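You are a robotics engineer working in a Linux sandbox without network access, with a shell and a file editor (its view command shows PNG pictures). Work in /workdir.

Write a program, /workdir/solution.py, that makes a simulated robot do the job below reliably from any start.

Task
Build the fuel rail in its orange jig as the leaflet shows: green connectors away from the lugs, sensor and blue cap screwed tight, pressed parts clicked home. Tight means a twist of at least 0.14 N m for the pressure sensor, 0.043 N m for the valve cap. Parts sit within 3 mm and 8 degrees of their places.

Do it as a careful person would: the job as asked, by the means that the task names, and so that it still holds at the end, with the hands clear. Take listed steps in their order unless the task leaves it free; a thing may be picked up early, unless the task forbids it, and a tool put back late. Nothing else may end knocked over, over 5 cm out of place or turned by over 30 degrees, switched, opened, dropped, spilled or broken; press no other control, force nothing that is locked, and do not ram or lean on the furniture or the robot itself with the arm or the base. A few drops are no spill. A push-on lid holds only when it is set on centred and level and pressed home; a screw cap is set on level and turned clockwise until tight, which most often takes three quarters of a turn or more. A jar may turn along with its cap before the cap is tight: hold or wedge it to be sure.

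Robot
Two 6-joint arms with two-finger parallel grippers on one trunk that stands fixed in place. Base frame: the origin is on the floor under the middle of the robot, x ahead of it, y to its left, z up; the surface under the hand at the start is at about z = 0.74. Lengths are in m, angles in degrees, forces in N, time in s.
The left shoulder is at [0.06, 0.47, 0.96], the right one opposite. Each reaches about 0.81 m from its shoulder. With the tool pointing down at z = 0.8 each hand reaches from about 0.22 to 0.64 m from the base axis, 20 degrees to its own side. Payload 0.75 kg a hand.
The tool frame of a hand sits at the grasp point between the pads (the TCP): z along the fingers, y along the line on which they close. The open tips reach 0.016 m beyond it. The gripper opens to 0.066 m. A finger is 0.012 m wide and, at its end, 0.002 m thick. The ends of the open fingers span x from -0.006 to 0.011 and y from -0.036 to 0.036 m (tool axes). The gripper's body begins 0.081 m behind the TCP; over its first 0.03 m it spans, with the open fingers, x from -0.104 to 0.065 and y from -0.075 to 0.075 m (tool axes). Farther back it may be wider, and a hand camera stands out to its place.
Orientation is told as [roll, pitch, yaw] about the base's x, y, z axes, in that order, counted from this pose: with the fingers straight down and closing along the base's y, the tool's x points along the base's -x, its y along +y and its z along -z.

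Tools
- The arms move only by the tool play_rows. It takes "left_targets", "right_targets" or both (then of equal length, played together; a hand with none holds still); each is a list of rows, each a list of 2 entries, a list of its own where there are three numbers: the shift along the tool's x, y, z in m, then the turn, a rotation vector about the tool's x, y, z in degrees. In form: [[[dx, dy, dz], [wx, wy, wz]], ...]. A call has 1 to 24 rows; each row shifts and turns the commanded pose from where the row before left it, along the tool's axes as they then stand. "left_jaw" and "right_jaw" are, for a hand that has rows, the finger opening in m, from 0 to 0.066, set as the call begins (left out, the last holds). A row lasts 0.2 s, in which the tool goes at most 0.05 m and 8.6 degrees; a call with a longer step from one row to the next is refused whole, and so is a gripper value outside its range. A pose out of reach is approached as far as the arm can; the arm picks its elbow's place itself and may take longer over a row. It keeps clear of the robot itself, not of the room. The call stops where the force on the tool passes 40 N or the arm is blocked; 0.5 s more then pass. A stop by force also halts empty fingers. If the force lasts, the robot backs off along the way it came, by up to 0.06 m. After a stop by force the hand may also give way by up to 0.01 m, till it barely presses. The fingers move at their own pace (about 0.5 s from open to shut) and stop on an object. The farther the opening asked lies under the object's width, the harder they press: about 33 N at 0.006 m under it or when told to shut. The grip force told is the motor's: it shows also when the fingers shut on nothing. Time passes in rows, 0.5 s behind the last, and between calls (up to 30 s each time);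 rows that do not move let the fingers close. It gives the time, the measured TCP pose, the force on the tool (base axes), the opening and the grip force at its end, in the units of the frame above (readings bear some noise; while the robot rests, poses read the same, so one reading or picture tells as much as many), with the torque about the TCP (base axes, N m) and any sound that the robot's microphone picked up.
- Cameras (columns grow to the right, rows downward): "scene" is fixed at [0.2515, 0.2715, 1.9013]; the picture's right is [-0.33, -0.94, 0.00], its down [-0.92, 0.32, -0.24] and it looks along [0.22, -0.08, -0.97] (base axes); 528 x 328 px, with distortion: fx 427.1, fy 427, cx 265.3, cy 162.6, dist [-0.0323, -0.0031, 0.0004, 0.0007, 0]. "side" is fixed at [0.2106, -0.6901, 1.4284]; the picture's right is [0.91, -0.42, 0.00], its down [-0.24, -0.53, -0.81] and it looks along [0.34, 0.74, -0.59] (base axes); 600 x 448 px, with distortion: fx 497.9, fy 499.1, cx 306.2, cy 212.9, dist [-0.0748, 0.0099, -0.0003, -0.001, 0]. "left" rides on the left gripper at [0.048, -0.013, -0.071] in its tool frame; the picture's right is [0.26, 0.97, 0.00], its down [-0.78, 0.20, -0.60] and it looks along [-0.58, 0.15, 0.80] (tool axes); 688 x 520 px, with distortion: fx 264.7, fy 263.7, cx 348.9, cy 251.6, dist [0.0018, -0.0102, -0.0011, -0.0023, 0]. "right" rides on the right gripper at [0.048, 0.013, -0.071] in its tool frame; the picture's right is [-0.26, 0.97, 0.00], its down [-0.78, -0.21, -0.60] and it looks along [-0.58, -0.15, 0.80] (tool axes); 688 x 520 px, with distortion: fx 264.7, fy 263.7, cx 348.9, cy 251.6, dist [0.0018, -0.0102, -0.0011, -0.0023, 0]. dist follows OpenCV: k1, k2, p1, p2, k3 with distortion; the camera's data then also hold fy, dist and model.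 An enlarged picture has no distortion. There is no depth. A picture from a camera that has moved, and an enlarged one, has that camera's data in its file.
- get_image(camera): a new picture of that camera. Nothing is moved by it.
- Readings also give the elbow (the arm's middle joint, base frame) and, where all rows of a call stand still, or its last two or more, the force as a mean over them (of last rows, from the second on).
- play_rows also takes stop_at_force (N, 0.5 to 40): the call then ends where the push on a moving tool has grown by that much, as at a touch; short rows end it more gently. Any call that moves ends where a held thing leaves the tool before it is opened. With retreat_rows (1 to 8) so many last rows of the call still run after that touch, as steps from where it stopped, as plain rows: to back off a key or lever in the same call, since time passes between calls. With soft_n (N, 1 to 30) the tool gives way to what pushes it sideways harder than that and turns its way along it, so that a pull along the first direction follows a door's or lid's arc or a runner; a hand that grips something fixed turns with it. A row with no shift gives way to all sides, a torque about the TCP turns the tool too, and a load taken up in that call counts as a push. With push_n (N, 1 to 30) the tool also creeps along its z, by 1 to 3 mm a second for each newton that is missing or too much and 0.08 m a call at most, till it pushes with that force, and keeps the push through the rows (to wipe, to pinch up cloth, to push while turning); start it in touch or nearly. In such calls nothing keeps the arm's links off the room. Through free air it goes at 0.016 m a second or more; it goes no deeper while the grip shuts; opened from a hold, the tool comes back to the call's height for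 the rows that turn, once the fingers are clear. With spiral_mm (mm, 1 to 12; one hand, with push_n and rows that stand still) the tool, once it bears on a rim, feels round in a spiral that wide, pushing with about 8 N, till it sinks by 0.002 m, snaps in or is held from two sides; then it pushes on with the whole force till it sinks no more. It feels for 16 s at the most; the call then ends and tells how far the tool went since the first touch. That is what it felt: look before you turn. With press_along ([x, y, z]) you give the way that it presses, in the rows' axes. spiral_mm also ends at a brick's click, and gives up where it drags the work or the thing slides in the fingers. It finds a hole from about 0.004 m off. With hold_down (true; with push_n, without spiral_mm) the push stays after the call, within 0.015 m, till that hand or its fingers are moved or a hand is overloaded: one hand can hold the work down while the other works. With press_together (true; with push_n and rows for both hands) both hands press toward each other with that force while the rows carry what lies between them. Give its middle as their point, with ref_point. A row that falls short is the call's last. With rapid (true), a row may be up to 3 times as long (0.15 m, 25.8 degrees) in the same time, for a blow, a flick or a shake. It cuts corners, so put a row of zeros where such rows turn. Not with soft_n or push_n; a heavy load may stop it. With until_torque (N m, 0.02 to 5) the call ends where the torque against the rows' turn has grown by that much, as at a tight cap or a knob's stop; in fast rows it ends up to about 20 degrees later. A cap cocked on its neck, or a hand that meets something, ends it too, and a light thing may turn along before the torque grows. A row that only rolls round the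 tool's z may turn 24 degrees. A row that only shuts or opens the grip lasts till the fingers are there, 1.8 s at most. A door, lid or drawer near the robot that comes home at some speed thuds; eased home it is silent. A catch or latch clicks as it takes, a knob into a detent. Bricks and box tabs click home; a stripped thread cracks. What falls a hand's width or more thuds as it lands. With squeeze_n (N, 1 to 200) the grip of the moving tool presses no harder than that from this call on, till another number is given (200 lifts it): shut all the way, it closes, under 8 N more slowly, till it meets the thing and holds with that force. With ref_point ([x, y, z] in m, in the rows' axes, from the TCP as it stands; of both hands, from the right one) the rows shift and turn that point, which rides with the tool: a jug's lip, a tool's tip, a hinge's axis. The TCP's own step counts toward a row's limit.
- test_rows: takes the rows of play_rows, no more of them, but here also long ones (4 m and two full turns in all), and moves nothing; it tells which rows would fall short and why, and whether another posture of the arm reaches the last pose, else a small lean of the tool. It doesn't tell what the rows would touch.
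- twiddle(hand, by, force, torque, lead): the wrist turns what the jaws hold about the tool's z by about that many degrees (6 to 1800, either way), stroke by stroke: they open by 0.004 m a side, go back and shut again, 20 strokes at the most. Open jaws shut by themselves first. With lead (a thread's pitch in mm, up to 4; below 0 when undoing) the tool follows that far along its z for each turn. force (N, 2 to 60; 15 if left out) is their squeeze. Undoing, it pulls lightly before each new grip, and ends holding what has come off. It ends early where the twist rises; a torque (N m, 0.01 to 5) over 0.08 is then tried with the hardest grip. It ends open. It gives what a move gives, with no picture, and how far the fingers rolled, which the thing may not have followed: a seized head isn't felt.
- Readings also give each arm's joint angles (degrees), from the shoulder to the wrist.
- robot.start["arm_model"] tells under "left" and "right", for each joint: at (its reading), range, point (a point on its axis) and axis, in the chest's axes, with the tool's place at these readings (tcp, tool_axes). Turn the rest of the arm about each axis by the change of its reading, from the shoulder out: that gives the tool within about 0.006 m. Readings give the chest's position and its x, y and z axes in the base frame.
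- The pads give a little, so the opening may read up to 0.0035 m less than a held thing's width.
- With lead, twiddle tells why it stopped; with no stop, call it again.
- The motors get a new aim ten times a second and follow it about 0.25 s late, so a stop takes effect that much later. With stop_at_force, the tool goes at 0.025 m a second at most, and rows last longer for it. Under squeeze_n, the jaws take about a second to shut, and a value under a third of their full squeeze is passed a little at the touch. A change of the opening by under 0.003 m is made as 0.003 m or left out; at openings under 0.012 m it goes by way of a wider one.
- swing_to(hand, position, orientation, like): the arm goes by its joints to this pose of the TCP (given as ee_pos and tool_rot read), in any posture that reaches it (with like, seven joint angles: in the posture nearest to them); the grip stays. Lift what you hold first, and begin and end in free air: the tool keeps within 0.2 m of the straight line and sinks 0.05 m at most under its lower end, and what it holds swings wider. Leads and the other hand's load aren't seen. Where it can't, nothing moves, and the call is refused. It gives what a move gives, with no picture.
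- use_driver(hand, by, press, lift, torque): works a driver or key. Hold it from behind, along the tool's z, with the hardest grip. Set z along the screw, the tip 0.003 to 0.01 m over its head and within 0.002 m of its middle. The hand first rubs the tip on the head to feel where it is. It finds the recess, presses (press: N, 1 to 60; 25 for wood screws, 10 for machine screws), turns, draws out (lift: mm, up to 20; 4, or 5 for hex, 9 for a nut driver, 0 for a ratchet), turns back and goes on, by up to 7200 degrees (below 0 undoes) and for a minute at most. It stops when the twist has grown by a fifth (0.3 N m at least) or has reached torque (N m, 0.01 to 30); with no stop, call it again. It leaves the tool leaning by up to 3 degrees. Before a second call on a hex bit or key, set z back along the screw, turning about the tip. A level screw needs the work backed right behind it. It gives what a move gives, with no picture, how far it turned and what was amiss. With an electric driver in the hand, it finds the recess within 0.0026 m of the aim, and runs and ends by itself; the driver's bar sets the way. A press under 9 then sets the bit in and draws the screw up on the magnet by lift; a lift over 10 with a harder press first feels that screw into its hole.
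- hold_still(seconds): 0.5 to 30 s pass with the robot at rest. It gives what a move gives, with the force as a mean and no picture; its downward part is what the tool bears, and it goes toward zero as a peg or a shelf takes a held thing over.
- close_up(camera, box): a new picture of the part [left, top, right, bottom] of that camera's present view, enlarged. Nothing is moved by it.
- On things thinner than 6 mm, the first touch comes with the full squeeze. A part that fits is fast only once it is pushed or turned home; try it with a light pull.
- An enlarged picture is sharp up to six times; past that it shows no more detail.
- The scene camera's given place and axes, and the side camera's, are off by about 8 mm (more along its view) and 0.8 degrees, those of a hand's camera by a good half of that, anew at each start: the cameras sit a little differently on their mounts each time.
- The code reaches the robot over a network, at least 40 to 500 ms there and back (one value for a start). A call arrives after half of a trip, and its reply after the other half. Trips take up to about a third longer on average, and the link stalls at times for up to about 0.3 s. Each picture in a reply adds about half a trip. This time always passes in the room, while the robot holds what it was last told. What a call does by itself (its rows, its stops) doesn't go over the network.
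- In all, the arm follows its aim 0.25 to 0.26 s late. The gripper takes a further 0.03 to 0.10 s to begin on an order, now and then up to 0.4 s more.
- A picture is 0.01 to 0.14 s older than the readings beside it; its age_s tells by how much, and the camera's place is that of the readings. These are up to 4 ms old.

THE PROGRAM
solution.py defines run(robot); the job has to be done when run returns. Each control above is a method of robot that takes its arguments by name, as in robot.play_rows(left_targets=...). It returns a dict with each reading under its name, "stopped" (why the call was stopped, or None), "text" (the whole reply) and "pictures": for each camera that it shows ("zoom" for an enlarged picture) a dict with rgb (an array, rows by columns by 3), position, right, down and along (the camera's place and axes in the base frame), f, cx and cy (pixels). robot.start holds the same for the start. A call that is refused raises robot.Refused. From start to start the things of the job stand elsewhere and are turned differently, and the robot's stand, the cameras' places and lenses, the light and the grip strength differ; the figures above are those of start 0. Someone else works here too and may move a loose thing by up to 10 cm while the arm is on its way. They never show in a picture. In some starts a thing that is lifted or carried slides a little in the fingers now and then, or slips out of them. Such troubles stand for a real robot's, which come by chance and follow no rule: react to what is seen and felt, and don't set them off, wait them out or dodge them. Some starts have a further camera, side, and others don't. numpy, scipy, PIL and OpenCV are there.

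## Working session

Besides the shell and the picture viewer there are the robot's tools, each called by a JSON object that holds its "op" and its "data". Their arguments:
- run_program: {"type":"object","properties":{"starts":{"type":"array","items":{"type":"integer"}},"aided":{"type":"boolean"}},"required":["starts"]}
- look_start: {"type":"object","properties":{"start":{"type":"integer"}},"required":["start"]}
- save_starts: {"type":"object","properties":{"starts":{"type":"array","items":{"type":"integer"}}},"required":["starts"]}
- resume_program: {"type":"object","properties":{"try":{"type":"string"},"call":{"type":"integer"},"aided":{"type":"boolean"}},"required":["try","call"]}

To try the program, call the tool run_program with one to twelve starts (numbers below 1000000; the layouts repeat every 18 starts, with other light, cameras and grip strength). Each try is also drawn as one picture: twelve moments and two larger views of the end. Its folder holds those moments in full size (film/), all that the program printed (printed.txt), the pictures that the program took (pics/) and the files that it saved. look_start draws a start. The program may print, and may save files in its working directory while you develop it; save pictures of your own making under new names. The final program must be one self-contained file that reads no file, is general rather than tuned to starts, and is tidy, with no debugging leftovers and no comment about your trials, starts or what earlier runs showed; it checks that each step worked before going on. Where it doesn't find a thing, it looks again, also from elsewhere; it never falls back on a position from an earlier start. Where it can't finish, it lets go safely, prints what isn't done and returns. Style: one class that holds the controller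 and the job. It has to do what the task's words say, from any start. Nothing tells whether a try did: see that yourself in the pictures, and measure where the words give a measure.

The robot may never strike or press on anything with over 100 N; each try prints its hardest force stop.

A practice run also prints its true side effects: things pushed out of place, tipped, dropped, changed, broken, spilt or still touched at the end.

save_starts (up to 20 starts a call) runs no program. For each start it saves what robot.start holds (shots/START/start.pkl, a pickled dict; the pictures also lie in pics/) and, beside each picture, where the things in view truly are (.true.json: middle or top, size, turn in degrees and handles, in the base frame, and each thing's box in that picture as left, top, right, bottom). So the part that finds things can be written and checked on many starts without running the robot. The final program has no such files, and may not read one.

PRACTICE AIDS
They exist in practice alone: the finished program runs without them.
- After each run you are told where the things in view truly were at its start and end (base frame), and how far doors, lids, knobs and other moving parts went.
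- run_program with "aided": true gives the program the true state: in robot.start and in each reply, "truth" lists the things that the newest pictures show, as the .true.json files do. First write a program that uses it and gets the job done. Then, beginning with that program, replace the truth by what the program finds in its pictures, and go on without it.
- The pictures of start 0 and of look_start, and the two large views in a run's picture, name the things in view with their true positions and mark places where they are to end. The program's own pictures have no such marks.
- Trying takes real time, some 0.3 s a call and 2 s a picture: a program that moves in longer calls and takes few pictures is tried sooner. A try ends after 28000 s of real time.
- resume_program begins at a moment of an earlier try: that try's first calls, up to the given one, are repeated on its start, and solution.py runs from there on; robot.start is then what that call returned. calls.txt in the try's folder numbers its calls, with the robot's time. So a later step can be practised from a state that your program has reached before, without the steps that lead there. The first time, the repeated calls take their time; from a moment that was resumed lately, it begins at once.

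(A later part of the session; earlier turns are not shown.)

```bash
cd /workdir; ls tmp/*.png | head -80; ls runs/002_start0 runs/002_start0/pics | head -60
```

```text
tmp/a.png
tmp/b.png
tmp/d0.png
tmp/d1.png
tmp/d13.png
tmp/d2.png
tmp/d7.png
tmp/d9.png
tmp/h0.png
tmp/h1.png
tmp/h13.png
tmp/h2.png
tmp/h7.png
tmp/h9.png
tmp/m.png
tmp/r_bus.png
tmp/r_rin.png
tmp/s0.png
tmp/s1.png
tmp/s10.png
tmp/s13.png
tmp/s2.png
tmp/s3.png
tmp/s4.png
tmp/s5.png
tmp/s6.png
tmp/s7.png
tmp/s8.png
tmp/s9.png
tmp/sc0.png
tmp/sc1.png
tmp/sc10.png
tmp/sc11.png
tmp/sc12.png
tmp/sc13.png
tmp/sc14.png
tmp/sc15.png
tmp/sc16.png
tmp/sc17.png
tmp/sc2.png
tmp/sc3.png
tmp/sc4.png
tmp/sc5.png
tmp/sc6.png
tmp/sc7.png
tmp/sc8.png
tmp/sc9.png
tmp/z00.png
tmp/z01.png
tmp/z02.png
tmp/z03.png
tmp/z04.png
tmp/z05.png
tmp/z06.png
tmp/z07.png
tmp/z08.png
tmp/z09.png
tmp/z10.png
tmp/z11.png
tmp/z12.png
tmp/z13.png
tmp/z14.png
runs/002_start0:
calls.txt
film
film.png
pics
printed.txt
solution.py

runs/002_start0/pics:
000_left.json
000_left.png
000_right.json
000_right.png
000_scene.json
000_scene.png
000_side.json
000_side.png
001_zoom.json
001_zoom.png
002_zoom.json
002_zoom.png
003_zoom.json
003_zoom.png
004_zoom.json
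004_zoom.png
005_zoom.json
005_zoom.png
006_zoom.json
006_zoom.png
007_zoom.json
007_zoom.png
008_zoom.json
008_zoom.png
009_zoom.json
009_zoom.png
010_zoom.json
010_zoom.png
012_zoom.json
012_zoom.png
013_zoom.json
013_zoom.png
```

```bash
cd /workdir; ls; wc -l src/*.py dev/*.py; ls runs | tail -5; ls tmp | head -80
```

```text
build.py
dev
mont.py
pics
runs
shots
solution.py
src
start0
tmp
   160 src/a_base.py
   331 src/b_shapes.py
   276 src/c_vision.py
   416 src/d_control.py
    64 src/e_setup.py
   185 src/f_find.py
   216 src/g_handle.py
   289 src/h_fit.py
   120 dev/common.py
    25 dev/exp1.py
     4 dev/exp10.py
    25 dev/exp2.py
    13 dev/exp3.py
    32 dev/exp4.py
    59 dev/exp5.py
    28 dev/exp6.py
     6 dev/exp7.py
    54 dev/exp8.py
    45 dev/exp9.py
   141 dev/geo.py
   121 dev/harness.py
  1937 dev/job.py
    57 dev/kin.py
    53 dev/mod0.py
    45 dev/rig.py
  4702 total
023_start0
024_start0
025_start0
026_start0
027_start0
a.png
an1.py
an2.py
an3.npy
an3.py
an4.py
an5.py
an6.py
b.png
ba.pkl
ba.py
ba2.pkl
ba2.py
ba3.pkl
ba3.py
ba4.pkl
ba4.py
cal1.pkl
cal1.py
cal2.py
col.py
d0.png
d1.png
d13.png
d2.png
d7.png
d9.png
e1.py
ed.py
fing.pkl
fing.py
fing2.pkl
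fing2.py
fing3.pkl
fing3.py
fing3.txt
h0.png
h1.png
h13.png
h2.png
h7.png
h9.png
log.txt
m.png
o1.txt
o2.py
o2.txt
o3.py
ortho.py
ov1.py
parts0.pkl
parts1.pkl
parts13.pkl
parts2.pkl
parts7.pkl
parts9.pkl
r_bus.png
r_rin.png
s0.png
s1.png
s10.png
s13.png
s2.png
s3.png
s4.png
s5.png
s6.png
s7.png
s8.png
s9.png
sc0.png
sc1.png
sc10.png
sc11.png
sc12.png
sc13.png
sc14.png
sc15.png
sc16.png
sc17.png
```

```bash
cd /workdir; cat src/d_control.py
```

```text
# ---------------------------------------------------------------- controller and job

PICTURE = np.array([688.0, 520.0])
MAP_CORNER, MAP_SIZE = np.array([-1000, -700]), (1500, 2000)
ARM_DOUBT = np.r_[60, 60, 8, np.array([0.5, 0.5, 4, 2, 1, 1, 4, 3, 4]) * DEG, 0.5, 0.4, 0.7, np.array([0.3] * 3) * DEG]
POSE_NOISE = scatter(0.3, 0.08)
SAG = np.array([0, 0.225, 0.13, 1.0, 0.6, 1.0]) * DEG
FRICTION = np.array([0.15, 0.7, 0.33, 0.25, 0.25, 0.25]) * DEG
OPEN = 66.0
WEIGHTS = {'rail': 4.0}
SQUEEZES = {}
PITCHES = {'valve cap': 1.2, 'sensor': 1.5}
KEYED, LYING = ('rail', 'injector'), ('injector', 'sensor', 'bush')
HANDING, SETTING = 2.5, 3.5
RIM = 1.3
SLIP_TWIST, SENSOR_TWIST = 0.09, 0.26
HEXAGON_HEIGHT, HEXAGON_OPENING = 17.0, 36.0
COUNTS = {'injector': 4, 'ring': 4, 'nozzle cap': 4, 'bush': 2}
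LIKELY, SURE = 0.45, 0.55


def leaflet():
    """The steps in their order: what goes where, how far it has to go in, and the drawing and pose of its host."""
    def step(kind, host, x, y, entry, seat):
        return Record(kind=kind, host=host, seat=host[1] @ shift(x, y, seat), depth=entry - seat, part=None, done=False)

    rail = DRAWINGS['rail'], RAIL_SEAT
    injectors = [step('injector', rail, x, 0, 32, 21) for x in CUPS]
    nozzles = [(DRAWINGS['injector'], injector.seat) for injector in injectors]
    return [step('rail', (FIXTURE, np.eye(4)), 0, 0, 39, 26), step('inlet cap', rail, 179, 0, 58, 43),
            step('damper', rail, 93, 0, 28, 17.5), step('valve cap', rail, -93, 0, 36, 28.4),
            step('sensor', rail, 0, 0, 28, 19.6), *[step('bush', rail, x, 25, 10, 2.8) for x in (-93, 93)], *injectors,
            *[step('ring', nozzle, 0, 0, 78.3, 55) for nozzle in nozzles],
            *[step('nozzle cap', nozzle, 0, 0, 78.3, 65) for nozzle in nozzles]]


class FuelRailJob:
    """Calibrates both arms on the jig, finds the parts and builds them in, in the leaflet's order."""

    def __init__(self, robot):
        self.robot, self.reading = robot, robot.start
        self.rng = np.random.default_rng(0)
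        self.base = shift(z=-TABLE_HEIGHT)
        self.fixed, self.barred = [], np.zeros(MAP_SIZE, np.uint8)
        self.parts = [Record(kind=kind, drawing=shape, weight=WEIGHTS.get(kind, 0.2), pose=None)
                      for kind, shape in DRAWINGS.items() for _ in range(COUNTS.get(kind, 1))]
        self.steps, self.maps, self.clicked = leaflet(), {}, False
        self.arms = [self.new_arm(name, side) for name, side in SIDES.items()]

    # ------------------------------------------------------------ readings and calibration

    def new_arm(self, name, side):
        shoulder = shift(*np.round(np.array(self.reading['chest position']) * 1000) + [60, -470 * side, 0])
        arm = Record(name=name, side=side, shoulder=shoulder, errors=np.zeros(18), doubt=np.diag(ARM_DOUBT ** 2),
                     sightings=[], bias=np.zeros((2, 6)), grey=np.full(3, 128.0), held=None, jaw=OPEN)
        self.read(arm)
        arm.command = arm.told
        arm.camera = arm.told_camera = inverse(shoulder @ links(side, arm.q)[-1]) @ \
            self.camera_pose(self.reading['pictures'][name])
        return arm

    @staticmethod
    def camera_pose(picture):
        axes = Rotation.from_matrix(np.c_[picture['right'], picture['down'], picture['along']]).as_matrix()
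        return frame(axes, np.array(picture['position']) * 1000)

    def read(self, arm):
        """Takes the newest readings; the tool's pose is told more finely than the joints, so both are used."""
        name = arm.name
        rotation = Rotation.from_euler('xyz', self.reading[name + '_tool_rot'], degrees=True).as_matrix()
        arm.told = frame(rotation @ FINGERS_DOWN, np.array(self.reading[name + '_ee_pos']) * 1000)
        q = np.delete(self.reading[name + '_joint angles'], 2) * DEG
        frames = arm.shoulder @ links(arm.side, q)
        weights = np.repeat([0.0075, 1], 3)
        slopes = adjoint(frame(frames[-1, :3, :3].T, 0)) @ jacobian(arm.side, frames, frames[-1, :3, 3])
        arm.q = q + np.linalg.lstsq(np.vstack([slopes * weights[:, None], np.eye(6)]),
                                    np.r_[difference(frames[-1], arm.told) * weights, np.zeros(6)], rcond=None)[0]
        arm.opening = self.reading[name + '_grip_width'] * 1000

    def call(self, control, **arguments):
        self.reading = getattr(self.robot, control)(**arguments)
        self.clicked |= any(line.startswith('heard') and ('snap' in line or 'click' in line)
                            for line in self.reading['text'].splitlines())
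        for arm in self.arms:
            self.read(arm)
        return self.reading

    def frames(self, arm, q):
        """The true frames of the joints and the tool at these joint readings."""
        frames = self.base @ arm.shoulder @ nudge(arm.errors[:6]) @ links(arm.side, q + arm.errors[6:12])
        frames[-1] = frames[-1] @ nudge(arm.errors[12:])
        return frames

    def pose(self, arm, q=None):
        return self.frames(arm, arm.q if q is None else q)[-1]

    def shoulder(self, arm):
        return self.frames(arm, arm.q)[0, :3, 3]

    def joints(self, arm, poses):
        """The joint readings that truly bring the tool to these poses, and whether the arm can take them."""
        root = self.base @ arm.shoulder @ nudge(arm.errors[:6])
        q, reached = joints_for(arm.side, inverse(root) @ poses @ inverse(nudge(arm.errors[12:])))
        q = q - arm.errors[6:12]
        return q, reached & ((q > JOINT_LIMITS[0]) & (q < JOINT_LIMITS[1])).all(-1)

    def camera_slopes(self, arm, q):
        """The camera's pose, and how it changes with each of the arm's errors."""
        frames = self.frames(arm, q)
        camera = frames[-1] @ arm.camera
        slopes = np.c_[adjoint(inverse(camera) @ self.base @ arm.shoulder @ nudge(arm.errors[:6])),
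                       adjoint(frame(camera[:3, :3].T, 0)) @ jacobian(arm.side, frames, camera[:3, 3]),
                       adjoint(inverse(arm.camera))]
        return camera, slopes

    def calibrate(self, arm, rounds):
        """Fits the arm's errors to all its sightings of the jig, trusting those less that stand out."""
        for _ in range(rounds):
            normal, pull = np.diag(ARM_DOUBT ** -2.0), -arm.errors / ARM_DOUBT ** 2
            for sighting in arm.sightings:
                camera, slopes = self.camera_slopes(arm, sighting.q)
                miss = difference(camera, sighting.camera)
                weight = sighting.weight / (1 + (rounds == 1) * miss @ sighting.weight @ miss / 30)
                normal += slopes.T @ weight @ slopes
                pull += slopes.T @ weight @ miss
            arm.doubt = np.linalg.inv(normal)
            arm.errors = arm.errors + arm.doubt @ pull

    # ------------------------------------------------------------ pictures

    def picture(self, arm, points=None, zoom=1.0, middle=PICTURE / 2):
        """A view from the arm's camera, enlarged round a pixel, or round points of the world as far as they fit."""
        if points is not None:
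            in_camera = carried(inverse(self.pose(arm) @ arm.camera), np.reshape(points, (-1, 3)))
            pixels = project(self.lenses[arm.name], in_camera)
            middle = (pixels.min(0) + pixels.max(0)) / 2
            zoom = np.clip((PICTURE / (np.ptp(pixels, axis=0) + 1)).min(), 1, zoom)
        corner = np.clip(middle - PICTURE / zoom / 2, 0, PICTURE - PICTURE / zoom)
        box = np.r_[corner, corner + PICTURE / zoom].round().tolist()
        return self.view_of(arm, self.robot.close_up(camera=arm.name, box=box)['pictures']['zoom'])

    def view_of(self, arm, shot):
        tool = inverse(arm.shoulder) @ self.camera_pose(shot) @ inverse(arm.told_camera)
        view = Record(arm=arm, q=joints_for(arm.side, tool)[0], opening=arm.opening, focal=shot['f'],
                      centre=np.array([shot['cx'], shot['cy']]), masked=np.ones(shot['rgb'].shape[:2], np.uint8))
        view.pose = self.pose(arm, view.q) @ arm.camera
        view.masked[4:-4, 4:-4] = 0
        for side in (1, -1):
            for k in range(len(FINGER) - 1):
                corners = carried(inverse(arm.camera), finger_corners(side, arm.opening, FINGER[k:k + 2]))
                fill(view.masked, project(view, corners), 1)
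        view.masked = cv2.dilate(view.masked, np.ones((7, 7), np.uint8))
        pixels = np.argwhere(view.masked[::12, ::12] == 0) * 12
        spots = on_level(view, pixels[:, ::-1], 0.0)
        on_table = (self.heights(spots, 20) == 0) & self.on_bench(spots)
        if on_table.sum() > 150:
            arm.grey = np.median(shot['rgb'][tuple(pixels[on_table].T)], axis=0) + 1.0
        view.tones = tones_of(shot['rgb'], arm.grey)
        return view

    def on_bench(self, points, margin=0.0):
        x, y, _ = np.moveaxis(carried(inverse(self.base), points), -1, 0)
        return (x > 200 + margin) & (x < 820 - margin) & (abs(y) < 690 - margin)

    def find_camera(self, arm):
        """Finds where the camera sits on its hand from the fingers' edges at three openings."""
        shots = []
        for opening in (OPEN, 45.0, 24.0):
            self.grip(arm, opening)
            view = self.picture(arm, carried(self.pose(arm), (0, 0, 5)), 2.2)
            view.masked[4:-4, 4:-4] = 0
            shots.append((view, fingertip_drawing(arm.opening)))
        doubt, best = scatter(3.5, 0.5), None
        to_camera = adjoint(inverse(arm.told_camera))
        for view, fingers in shots[:2] * 2:
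            view.pose = arm.told_camera
            at_middle = adjoint(shift(*-fingers.middle) @ arm.told_camera)
            pose = search(view, fingers, np.eye(4), at_middle @ doubt @ at_middle.T, self.rng)
            fits = []
            for other, drawn in shots:
                other.pose = arm.told_camera
                at_middle = adjoint(shift(*-drawn.middle) @ arm.told_camera)
                fits.append(refine([other], drawn, pose, at_middle @ scatter(3.5, 0.3) @ at_middle.T,
                                   (5, 3, 2, 1.5, 1.2), expected=np.eye(4)))
            score = np.mean([fit.score for fit in fits])
            if best is None or score > best.score:
                evidence = sum(fit.evidence for fit in fits) + to_camera.T @ np.linalg.inv(doubt) @ to_camera * 1e-3
                step = np.linalg.solve(evidence, sum(fit.evidence @ difference(pose, fit.pose) for fit in fits))
                best = Record(score=score, pose=pose @ nudge(step))
            if best.score > 0.7:
                break
        arm.camera = inverse(best.pose) @ arm.told_camera
        return best.score

    def sight_jig(self, view, doubt=None):
        """Looks for the jig in a view; where it is found, the view's pose and the arm's calibration are mended."""
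        arm = view.arm
        view.pose, slopes = self.camera_slopes(arm, view.q)
        to_middle = adjoint(shift(*-FIXTURE.middle) @ view.pose)
        if doubt is None:
            doubt = to_middle @ (slopes @ arm.doubt @ slopes.T + 4 * POSE_NOISE) @ to_middle.T
        blockers = self.blockers()
        for attempt in range(3):
            start = np.eye(4)
            if attempt or np.trace(doubt[:3, :3]) > 3:
                start = search(view, FIXTURE, start, doubt * (1 + attempt), self.rng, blockers)
            fit = refine([view], FIXTURE, start, doubt * 9, (2, 1.5, 1, 1, 0.8), blockers, np.eye(4))
            if fit.count < 60:
                break
            if fit.score > 0.66:
                view.pose = inverse(fit.pose) @ view.pose
                to_camera = adjoint(view.pose)
                doubt = np.linalg.inv(to_camera.T @ fit.evidence @ to_camera + np.linalg.inv(scatter(50, 10)))
                arm.sightings.append(Record(q=view.q, camera=view.pose, weight=np.linalg.inv(doubt + POSE_NOISE)))
                self.calibrate(arm, 3 if len(arm.sightings) < 5 else 1)
                return True
        return False

    # ------------------------------------------------------------ room to move

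    def blockers(self, but=None):
        return [(part.drawing, part.pose) for part in self.parts if part is not but and part.pose is not None]

    def heights(self, points, margin, but=None):
        """The height of the highest thing within a margin of each point."""
        things = self.fixed + self.blockers(but)
        state = b''.join(pose.round(1).tobytes() for _, pose in things)
        if state not in self.maps:
            heights = self.barred.copy()
            hulls = [carried(pose, hull) for shape, pose in things for hull in shape.hulls]
            for hull in sorted(hulls, key=lambda corners: corners[:, 2].max()):
                fill(heights, hull[:, :2] - MAP_CORNER, int(np.clip(hull[:, 2].max().round(), 0, 255)))
            self.maps = dict(list(self.maps.items())[-1:] + [(state, {0: heights})])
        maps = self.maps[state]
        if margin not in maps:
            outline_kind = cv2.MORPH_ELLIPSE if margin < 8 else cv2.MORPH_RECT
            maps[margin] = cv2.dilate(maps[0], cv2.getStructuringElement(outline_kind, (2 * margin + 1,) * 2))
        cells = np.clip((points[..., :2] - MAP_CORNER).round().astype(int), 0, np.array(MAP_SIZE[::-1]) - 1)
        return maps[margin][cells[..., 1], cells[..., 0]]

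    def headroom(self, poses, points, margin, but=None, floor=0):
        """How high the lowest of some points that ride with the tool stays over what lies under it."""
        spots = points @ np.swapaxes(poses[..., :3, :3], -1, -2) + poses[..., None, :3, 3]
        heights = self.heights(spots, margin, but)
        return (spots[..., 2] - np.where(heights == 255, 330, np.maximum(heights, floor, dtype=float))).min(-1)

    @contextmanager
    def as_built(self, steps):
        """For the while, the parts of these steps count as standing in their seats."""
        fixed, self.fixed = self.fixed, self.fixed + [(DRAWINGS[step.kind], step.seat) for step in steps]
        yield
        self.fixed = fixed

    def riders(self, arm):
        """Points on the hand and on what it holds."""
        points = [fingers(max(arm.jaw, arm.opening))[::3], HAND_SKIN[::2]]
        if arm.held:
            points.append(carried(arm.held.in_hand, arm.held.drawing.skin))
        return np.vstack(points)

    # ------------------------------------------------------------ motion

    def yielding(self, arm, q, force, point):
        """How far the joints give under a force at a point of the tool frame."""
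        frames = self.frames(arm, q)
        return jacobian(arm.side, frames, carried(frames[-1], point))[:3].T @ force / JOINT_STIFFNESS

    def lag(self, arm, q, way):
        """How far the joints stay off their aim after moving one way (1, -1) or while they rest (0)."""
        sag = SAG * weight_torques(arm.side, q)
        if arm.held:
            sag = sag + self.yielding(arm, q, (0, 0, -arm.held.weight), arm.held.in_hand[:3, 3])
        return sag - way * (FRICTION + [0, 0.3, 0, 0, 0, 0] * abs(sag)) + arm.bias[0] + way * arm.bias[1]

    def send(self, arm, aims, **options):
        """Plays joint aims as rows; tells whether they ran through."""
        poses, last = [], arm.command
        for aim in aims:
            pose = arm.shoulder @ links(arm.side, aim)[-1]
            step = difference(last, pose)
            count = int(max(np.linalg.norm(step[:3]) / 49, np.linalg.norm(step[3:]) / (8.5 * DEG))) + 1
            poses += [last @ nudge(step * (k + 1) / count) for k in range(count)]
            last = pose
        for batch in np.array_split(poses, (len(poses) + 23) // 24):
            steps = [difference(a, b) for a, b in zip([arm.command, *batch], batch)]
            rows = [[(step[:3] / 1000).tolist(), (step[3:] / DEG).tolist()] for step in steps]
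            reply = self.call('play_rows', **{arm.name + '_targets': rows, arm.name + '_jaw': arm.jaw / 1000},
                              **options)
            arm.command = batch[-1]
            if reply['stopped'] or np.linalg.norm(arm.command[:3, 3] - arm.told[:3, 3]) > 45:
                arm.command = arm.told
                self.anchor(arm)
                return False
        return True

    def anchor(self, arm):
        """Orders the arm to where it is: this takes off any push, and makes its commanded pose known anew."""
        aim = arm.q - self.lag(arm, arm.q, 0)
        pose = arm.shoulder @ links(arm.side, aim)[-1]
        angles = Rotation.from_matrix(pose[:3, :3] @ FINGERS_DOWN).as_euler('xyz', degrees=True)
        with suppress(self.robot.Refused):
            self.call('swing_to', hand=arm.name, position=(pose[:3, 3] / 1000).tolist(), orientation=angles.tolist(),
                      like=np.insert(aim / DEG, 2, 0).tolist())
            arm.command = pose

    def overloaded(self, arm, q):
        return arm.held is not None and shoulder_load(q, arm.held.weight) > SHOULDER_LIFTS + 0.25

    def spared(self, arm, path):
        """Far out, the shoulder holds a heavy load but can't raise it: there the elbow has to make the height."""
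        eased = [arm.q]
        for q in path:
            if q[1] < eased[-1][1] and self.overloaded(arm, eased[-1]):
                wanted, held = self.frames(arm, q), np.r_[q[0], eased[-1][1], q[2:]]
                for _ in range(4):
                    elbow, wrist = self.frames(arm, held)[[2, 4], :3, 3]
                    held[2] += (wrist[2] - wanted[4, 2, 3]) / np.linalg.norm((wrist - elbow)[:2])
                    held[2] = max(held[2], JOINT_LIMITS[0, 2] + 5 * DEG)
                q = self.joints(arm, shift(*(self.frames(arm, held)[4, :3, 3] - wanted[4, :3, 3])) @ wanted[-1])[0]
                q[1] = held[1]
            eased.append(q)
        return eased[1:]

    def aims(self, arm, path, push=0.0):
        """Aims that lead each joint along a path by its friction, and press the fingertips down; the last way too."""
        aims, way = [], np.zeros(6)
        for last, q in zip([arm.q, *path], path):
            way = np.clip(way + (q - last) / (0.03 * DEG), -1, 1)
            aims.append(q - self.lag(arm, q, way) + self.yielding(arm, q, (0, 0, -push), (PAD_X, 0, TIP)))
        return aims, way

    def drive(self, arm, path, exact=False):
        """Takes the joints along a path, and leaves them where they don't creep."""
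        if exact:
            self.anchor(arm)
        path = self.spared(arm, path)
        (aims, way), last = self.aims(arm, path), path[-1]
        moved = abs(last - arm.q) > 0.25 * DEG
        arrived = self.send(arm, aims + aims[-1:] * (2 if exact else 1) + [last - self.lag(arm, last, 0)])
        if arrived and exact:
            miss = np.clip(arm.q - last, -0.4 * DEG, 0.4 * DEG) * moved
            arm.bias += 0.1 * np.array([miss, miss * way])
        return arrived

    def straight(self, arm, start, goal, step):
        """The joint path along a straight line of the tool."""
        way = difference(start, goal)
        count = int(max(np.linalg.norm(way[:3]) / step, np.linalg.norm(way[3:]) / (min(step / 4, 7) * DEG))) + 1
        return list(self.joints(arm, np.array([start @ nudge(way * (k + 1) / count) for k in range(count)]))[0])

    def move(self, arm, goal, step=20.0, exact=False):
        return self.drive(arm, self.straight(arm, self.pose(arm), goal, step), exact)

    def crossing(self, arm, start, goal, count):
        """The joint path from one pose to another; the rail is kept level on it, by turning about the wrist."""
        path = np.linspace(*self.joints(arm, np.array([start, goal]))[0], count + 1)
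        if not arm.held or arm.held.kind != 'rail':
            return list(path)
        wrists = np.array([self.pose(arm, q) for q in path]) @ shift(z=-HAND)
        up = wrists[:, :3, :3] @ arm.held.in_hand[:3, 2]
        wrists[1:-1, :3, :3] = (Rotation.from_rotvec(np.cross(up, (0, 0, 1))).as_matrix() @ wrists[:, :3, :3])[1:-1]
        return list(self.joints(arm, wrists @ shift(z=HAND))[0])

    def route(self, arm, goal):
        """The joint path up, across as low as is safe, and down to a pose, and how much headroom it lacks."""
        start, riders = self.pose(arm), self.riders(arm)
        level, lack = min(start[2, 3], goal[2, 3]), 0.0
        pace, floor = (0.6, 0) if arm.held and arm.held.kind == 'rail' else (1.0, 25)
        for _ in range(8):
            level += np.clip(lack + 2, 8, 60) * (lack > 0)
            tops = [shift(z=max(level - pose[2, 3], 0)) @ pose for pose in (start, goal)]
            probes = np.array([self.pose(arm, q) for q in self.spared(arm, self.crossing(arm, *tops, 20))])
            steps = np.array([difference(u, v) for u, v in zip(probes, probes[1:])])
            length = np.linalg.norm(steps[:, :3], axis=1).sum()
            lack = min(22, 8 + length / 8) - self.headroom(probes, riders, 20, floor=floor * (length > 150)).min()
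            if lack <= 0:
                break
        count = int(max(length / 42, np.linalg.norm(steps[:, 3:], axis=1).sum() / (7.8 * DEG)) / pace) + 1
        path = self.straight(arm, start, tops[0], 35 * pace) if tops[0][2, 3] > start[2, 3] else []
        path += self.crossing(arm, *tops, count)[1:]
        if tops[1][2, 3] > goal[2, 3]:
            path += self.straight(arm, tops[1], goal, 30 * pace)
        before = path[-2] if len(path) > 1 else arm.q
        return path[:-1] + [0.75 * path[-1] + 0.25 * before, path[-1]], lack

    def travel(self, arm, goal, exact=False, alone=True):
        """Goes to a pose after the other arm has made room; a stop by the joints' friction is tried again."""
        if alone:
            self.park(self.other(arm))
        for _ in range(4):
            if self.drive(arm, self.route(arm, goal)[0], exact):
                return True
            if arm.held and not self.holds(arm):
                break
        return False

    def grip(self, arm, opening, **options):
        arm.jaw = opening
        still = [[[0, 0, 0], [0, 0, 0]]]
        self.call('play_rows', **{arm.name + '_targets': still, arm.name + '_jaw': opening / 1000}, **options)

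    def park(self, arm):
        pose = self.base @ frame(FINGERS_DOWN, (250, -600 * arm.side, TABLE_HEIGHT + 270))
        if np.linalg.norm(self.pose(arm)[:3, 3] - pose[:3, 3]) > 40:
            self.travel(arm, pose, alone=False)

    def other(self, arm):
        return self.arms[arm is self.arms[0]]

    def facing(self, arm, point, distance, turns, aside=-0.12):
        """Tool poses, turned as given, from which the camera sees a point just past the fingertips."""
        poses = np.array(turns)
        poses[..., :3, 3] = point - poses[..., :3, :3] @ (arm.camera[:3, 3] + distance * unit(np.array([aside, 0, 1])))
        return poses
```

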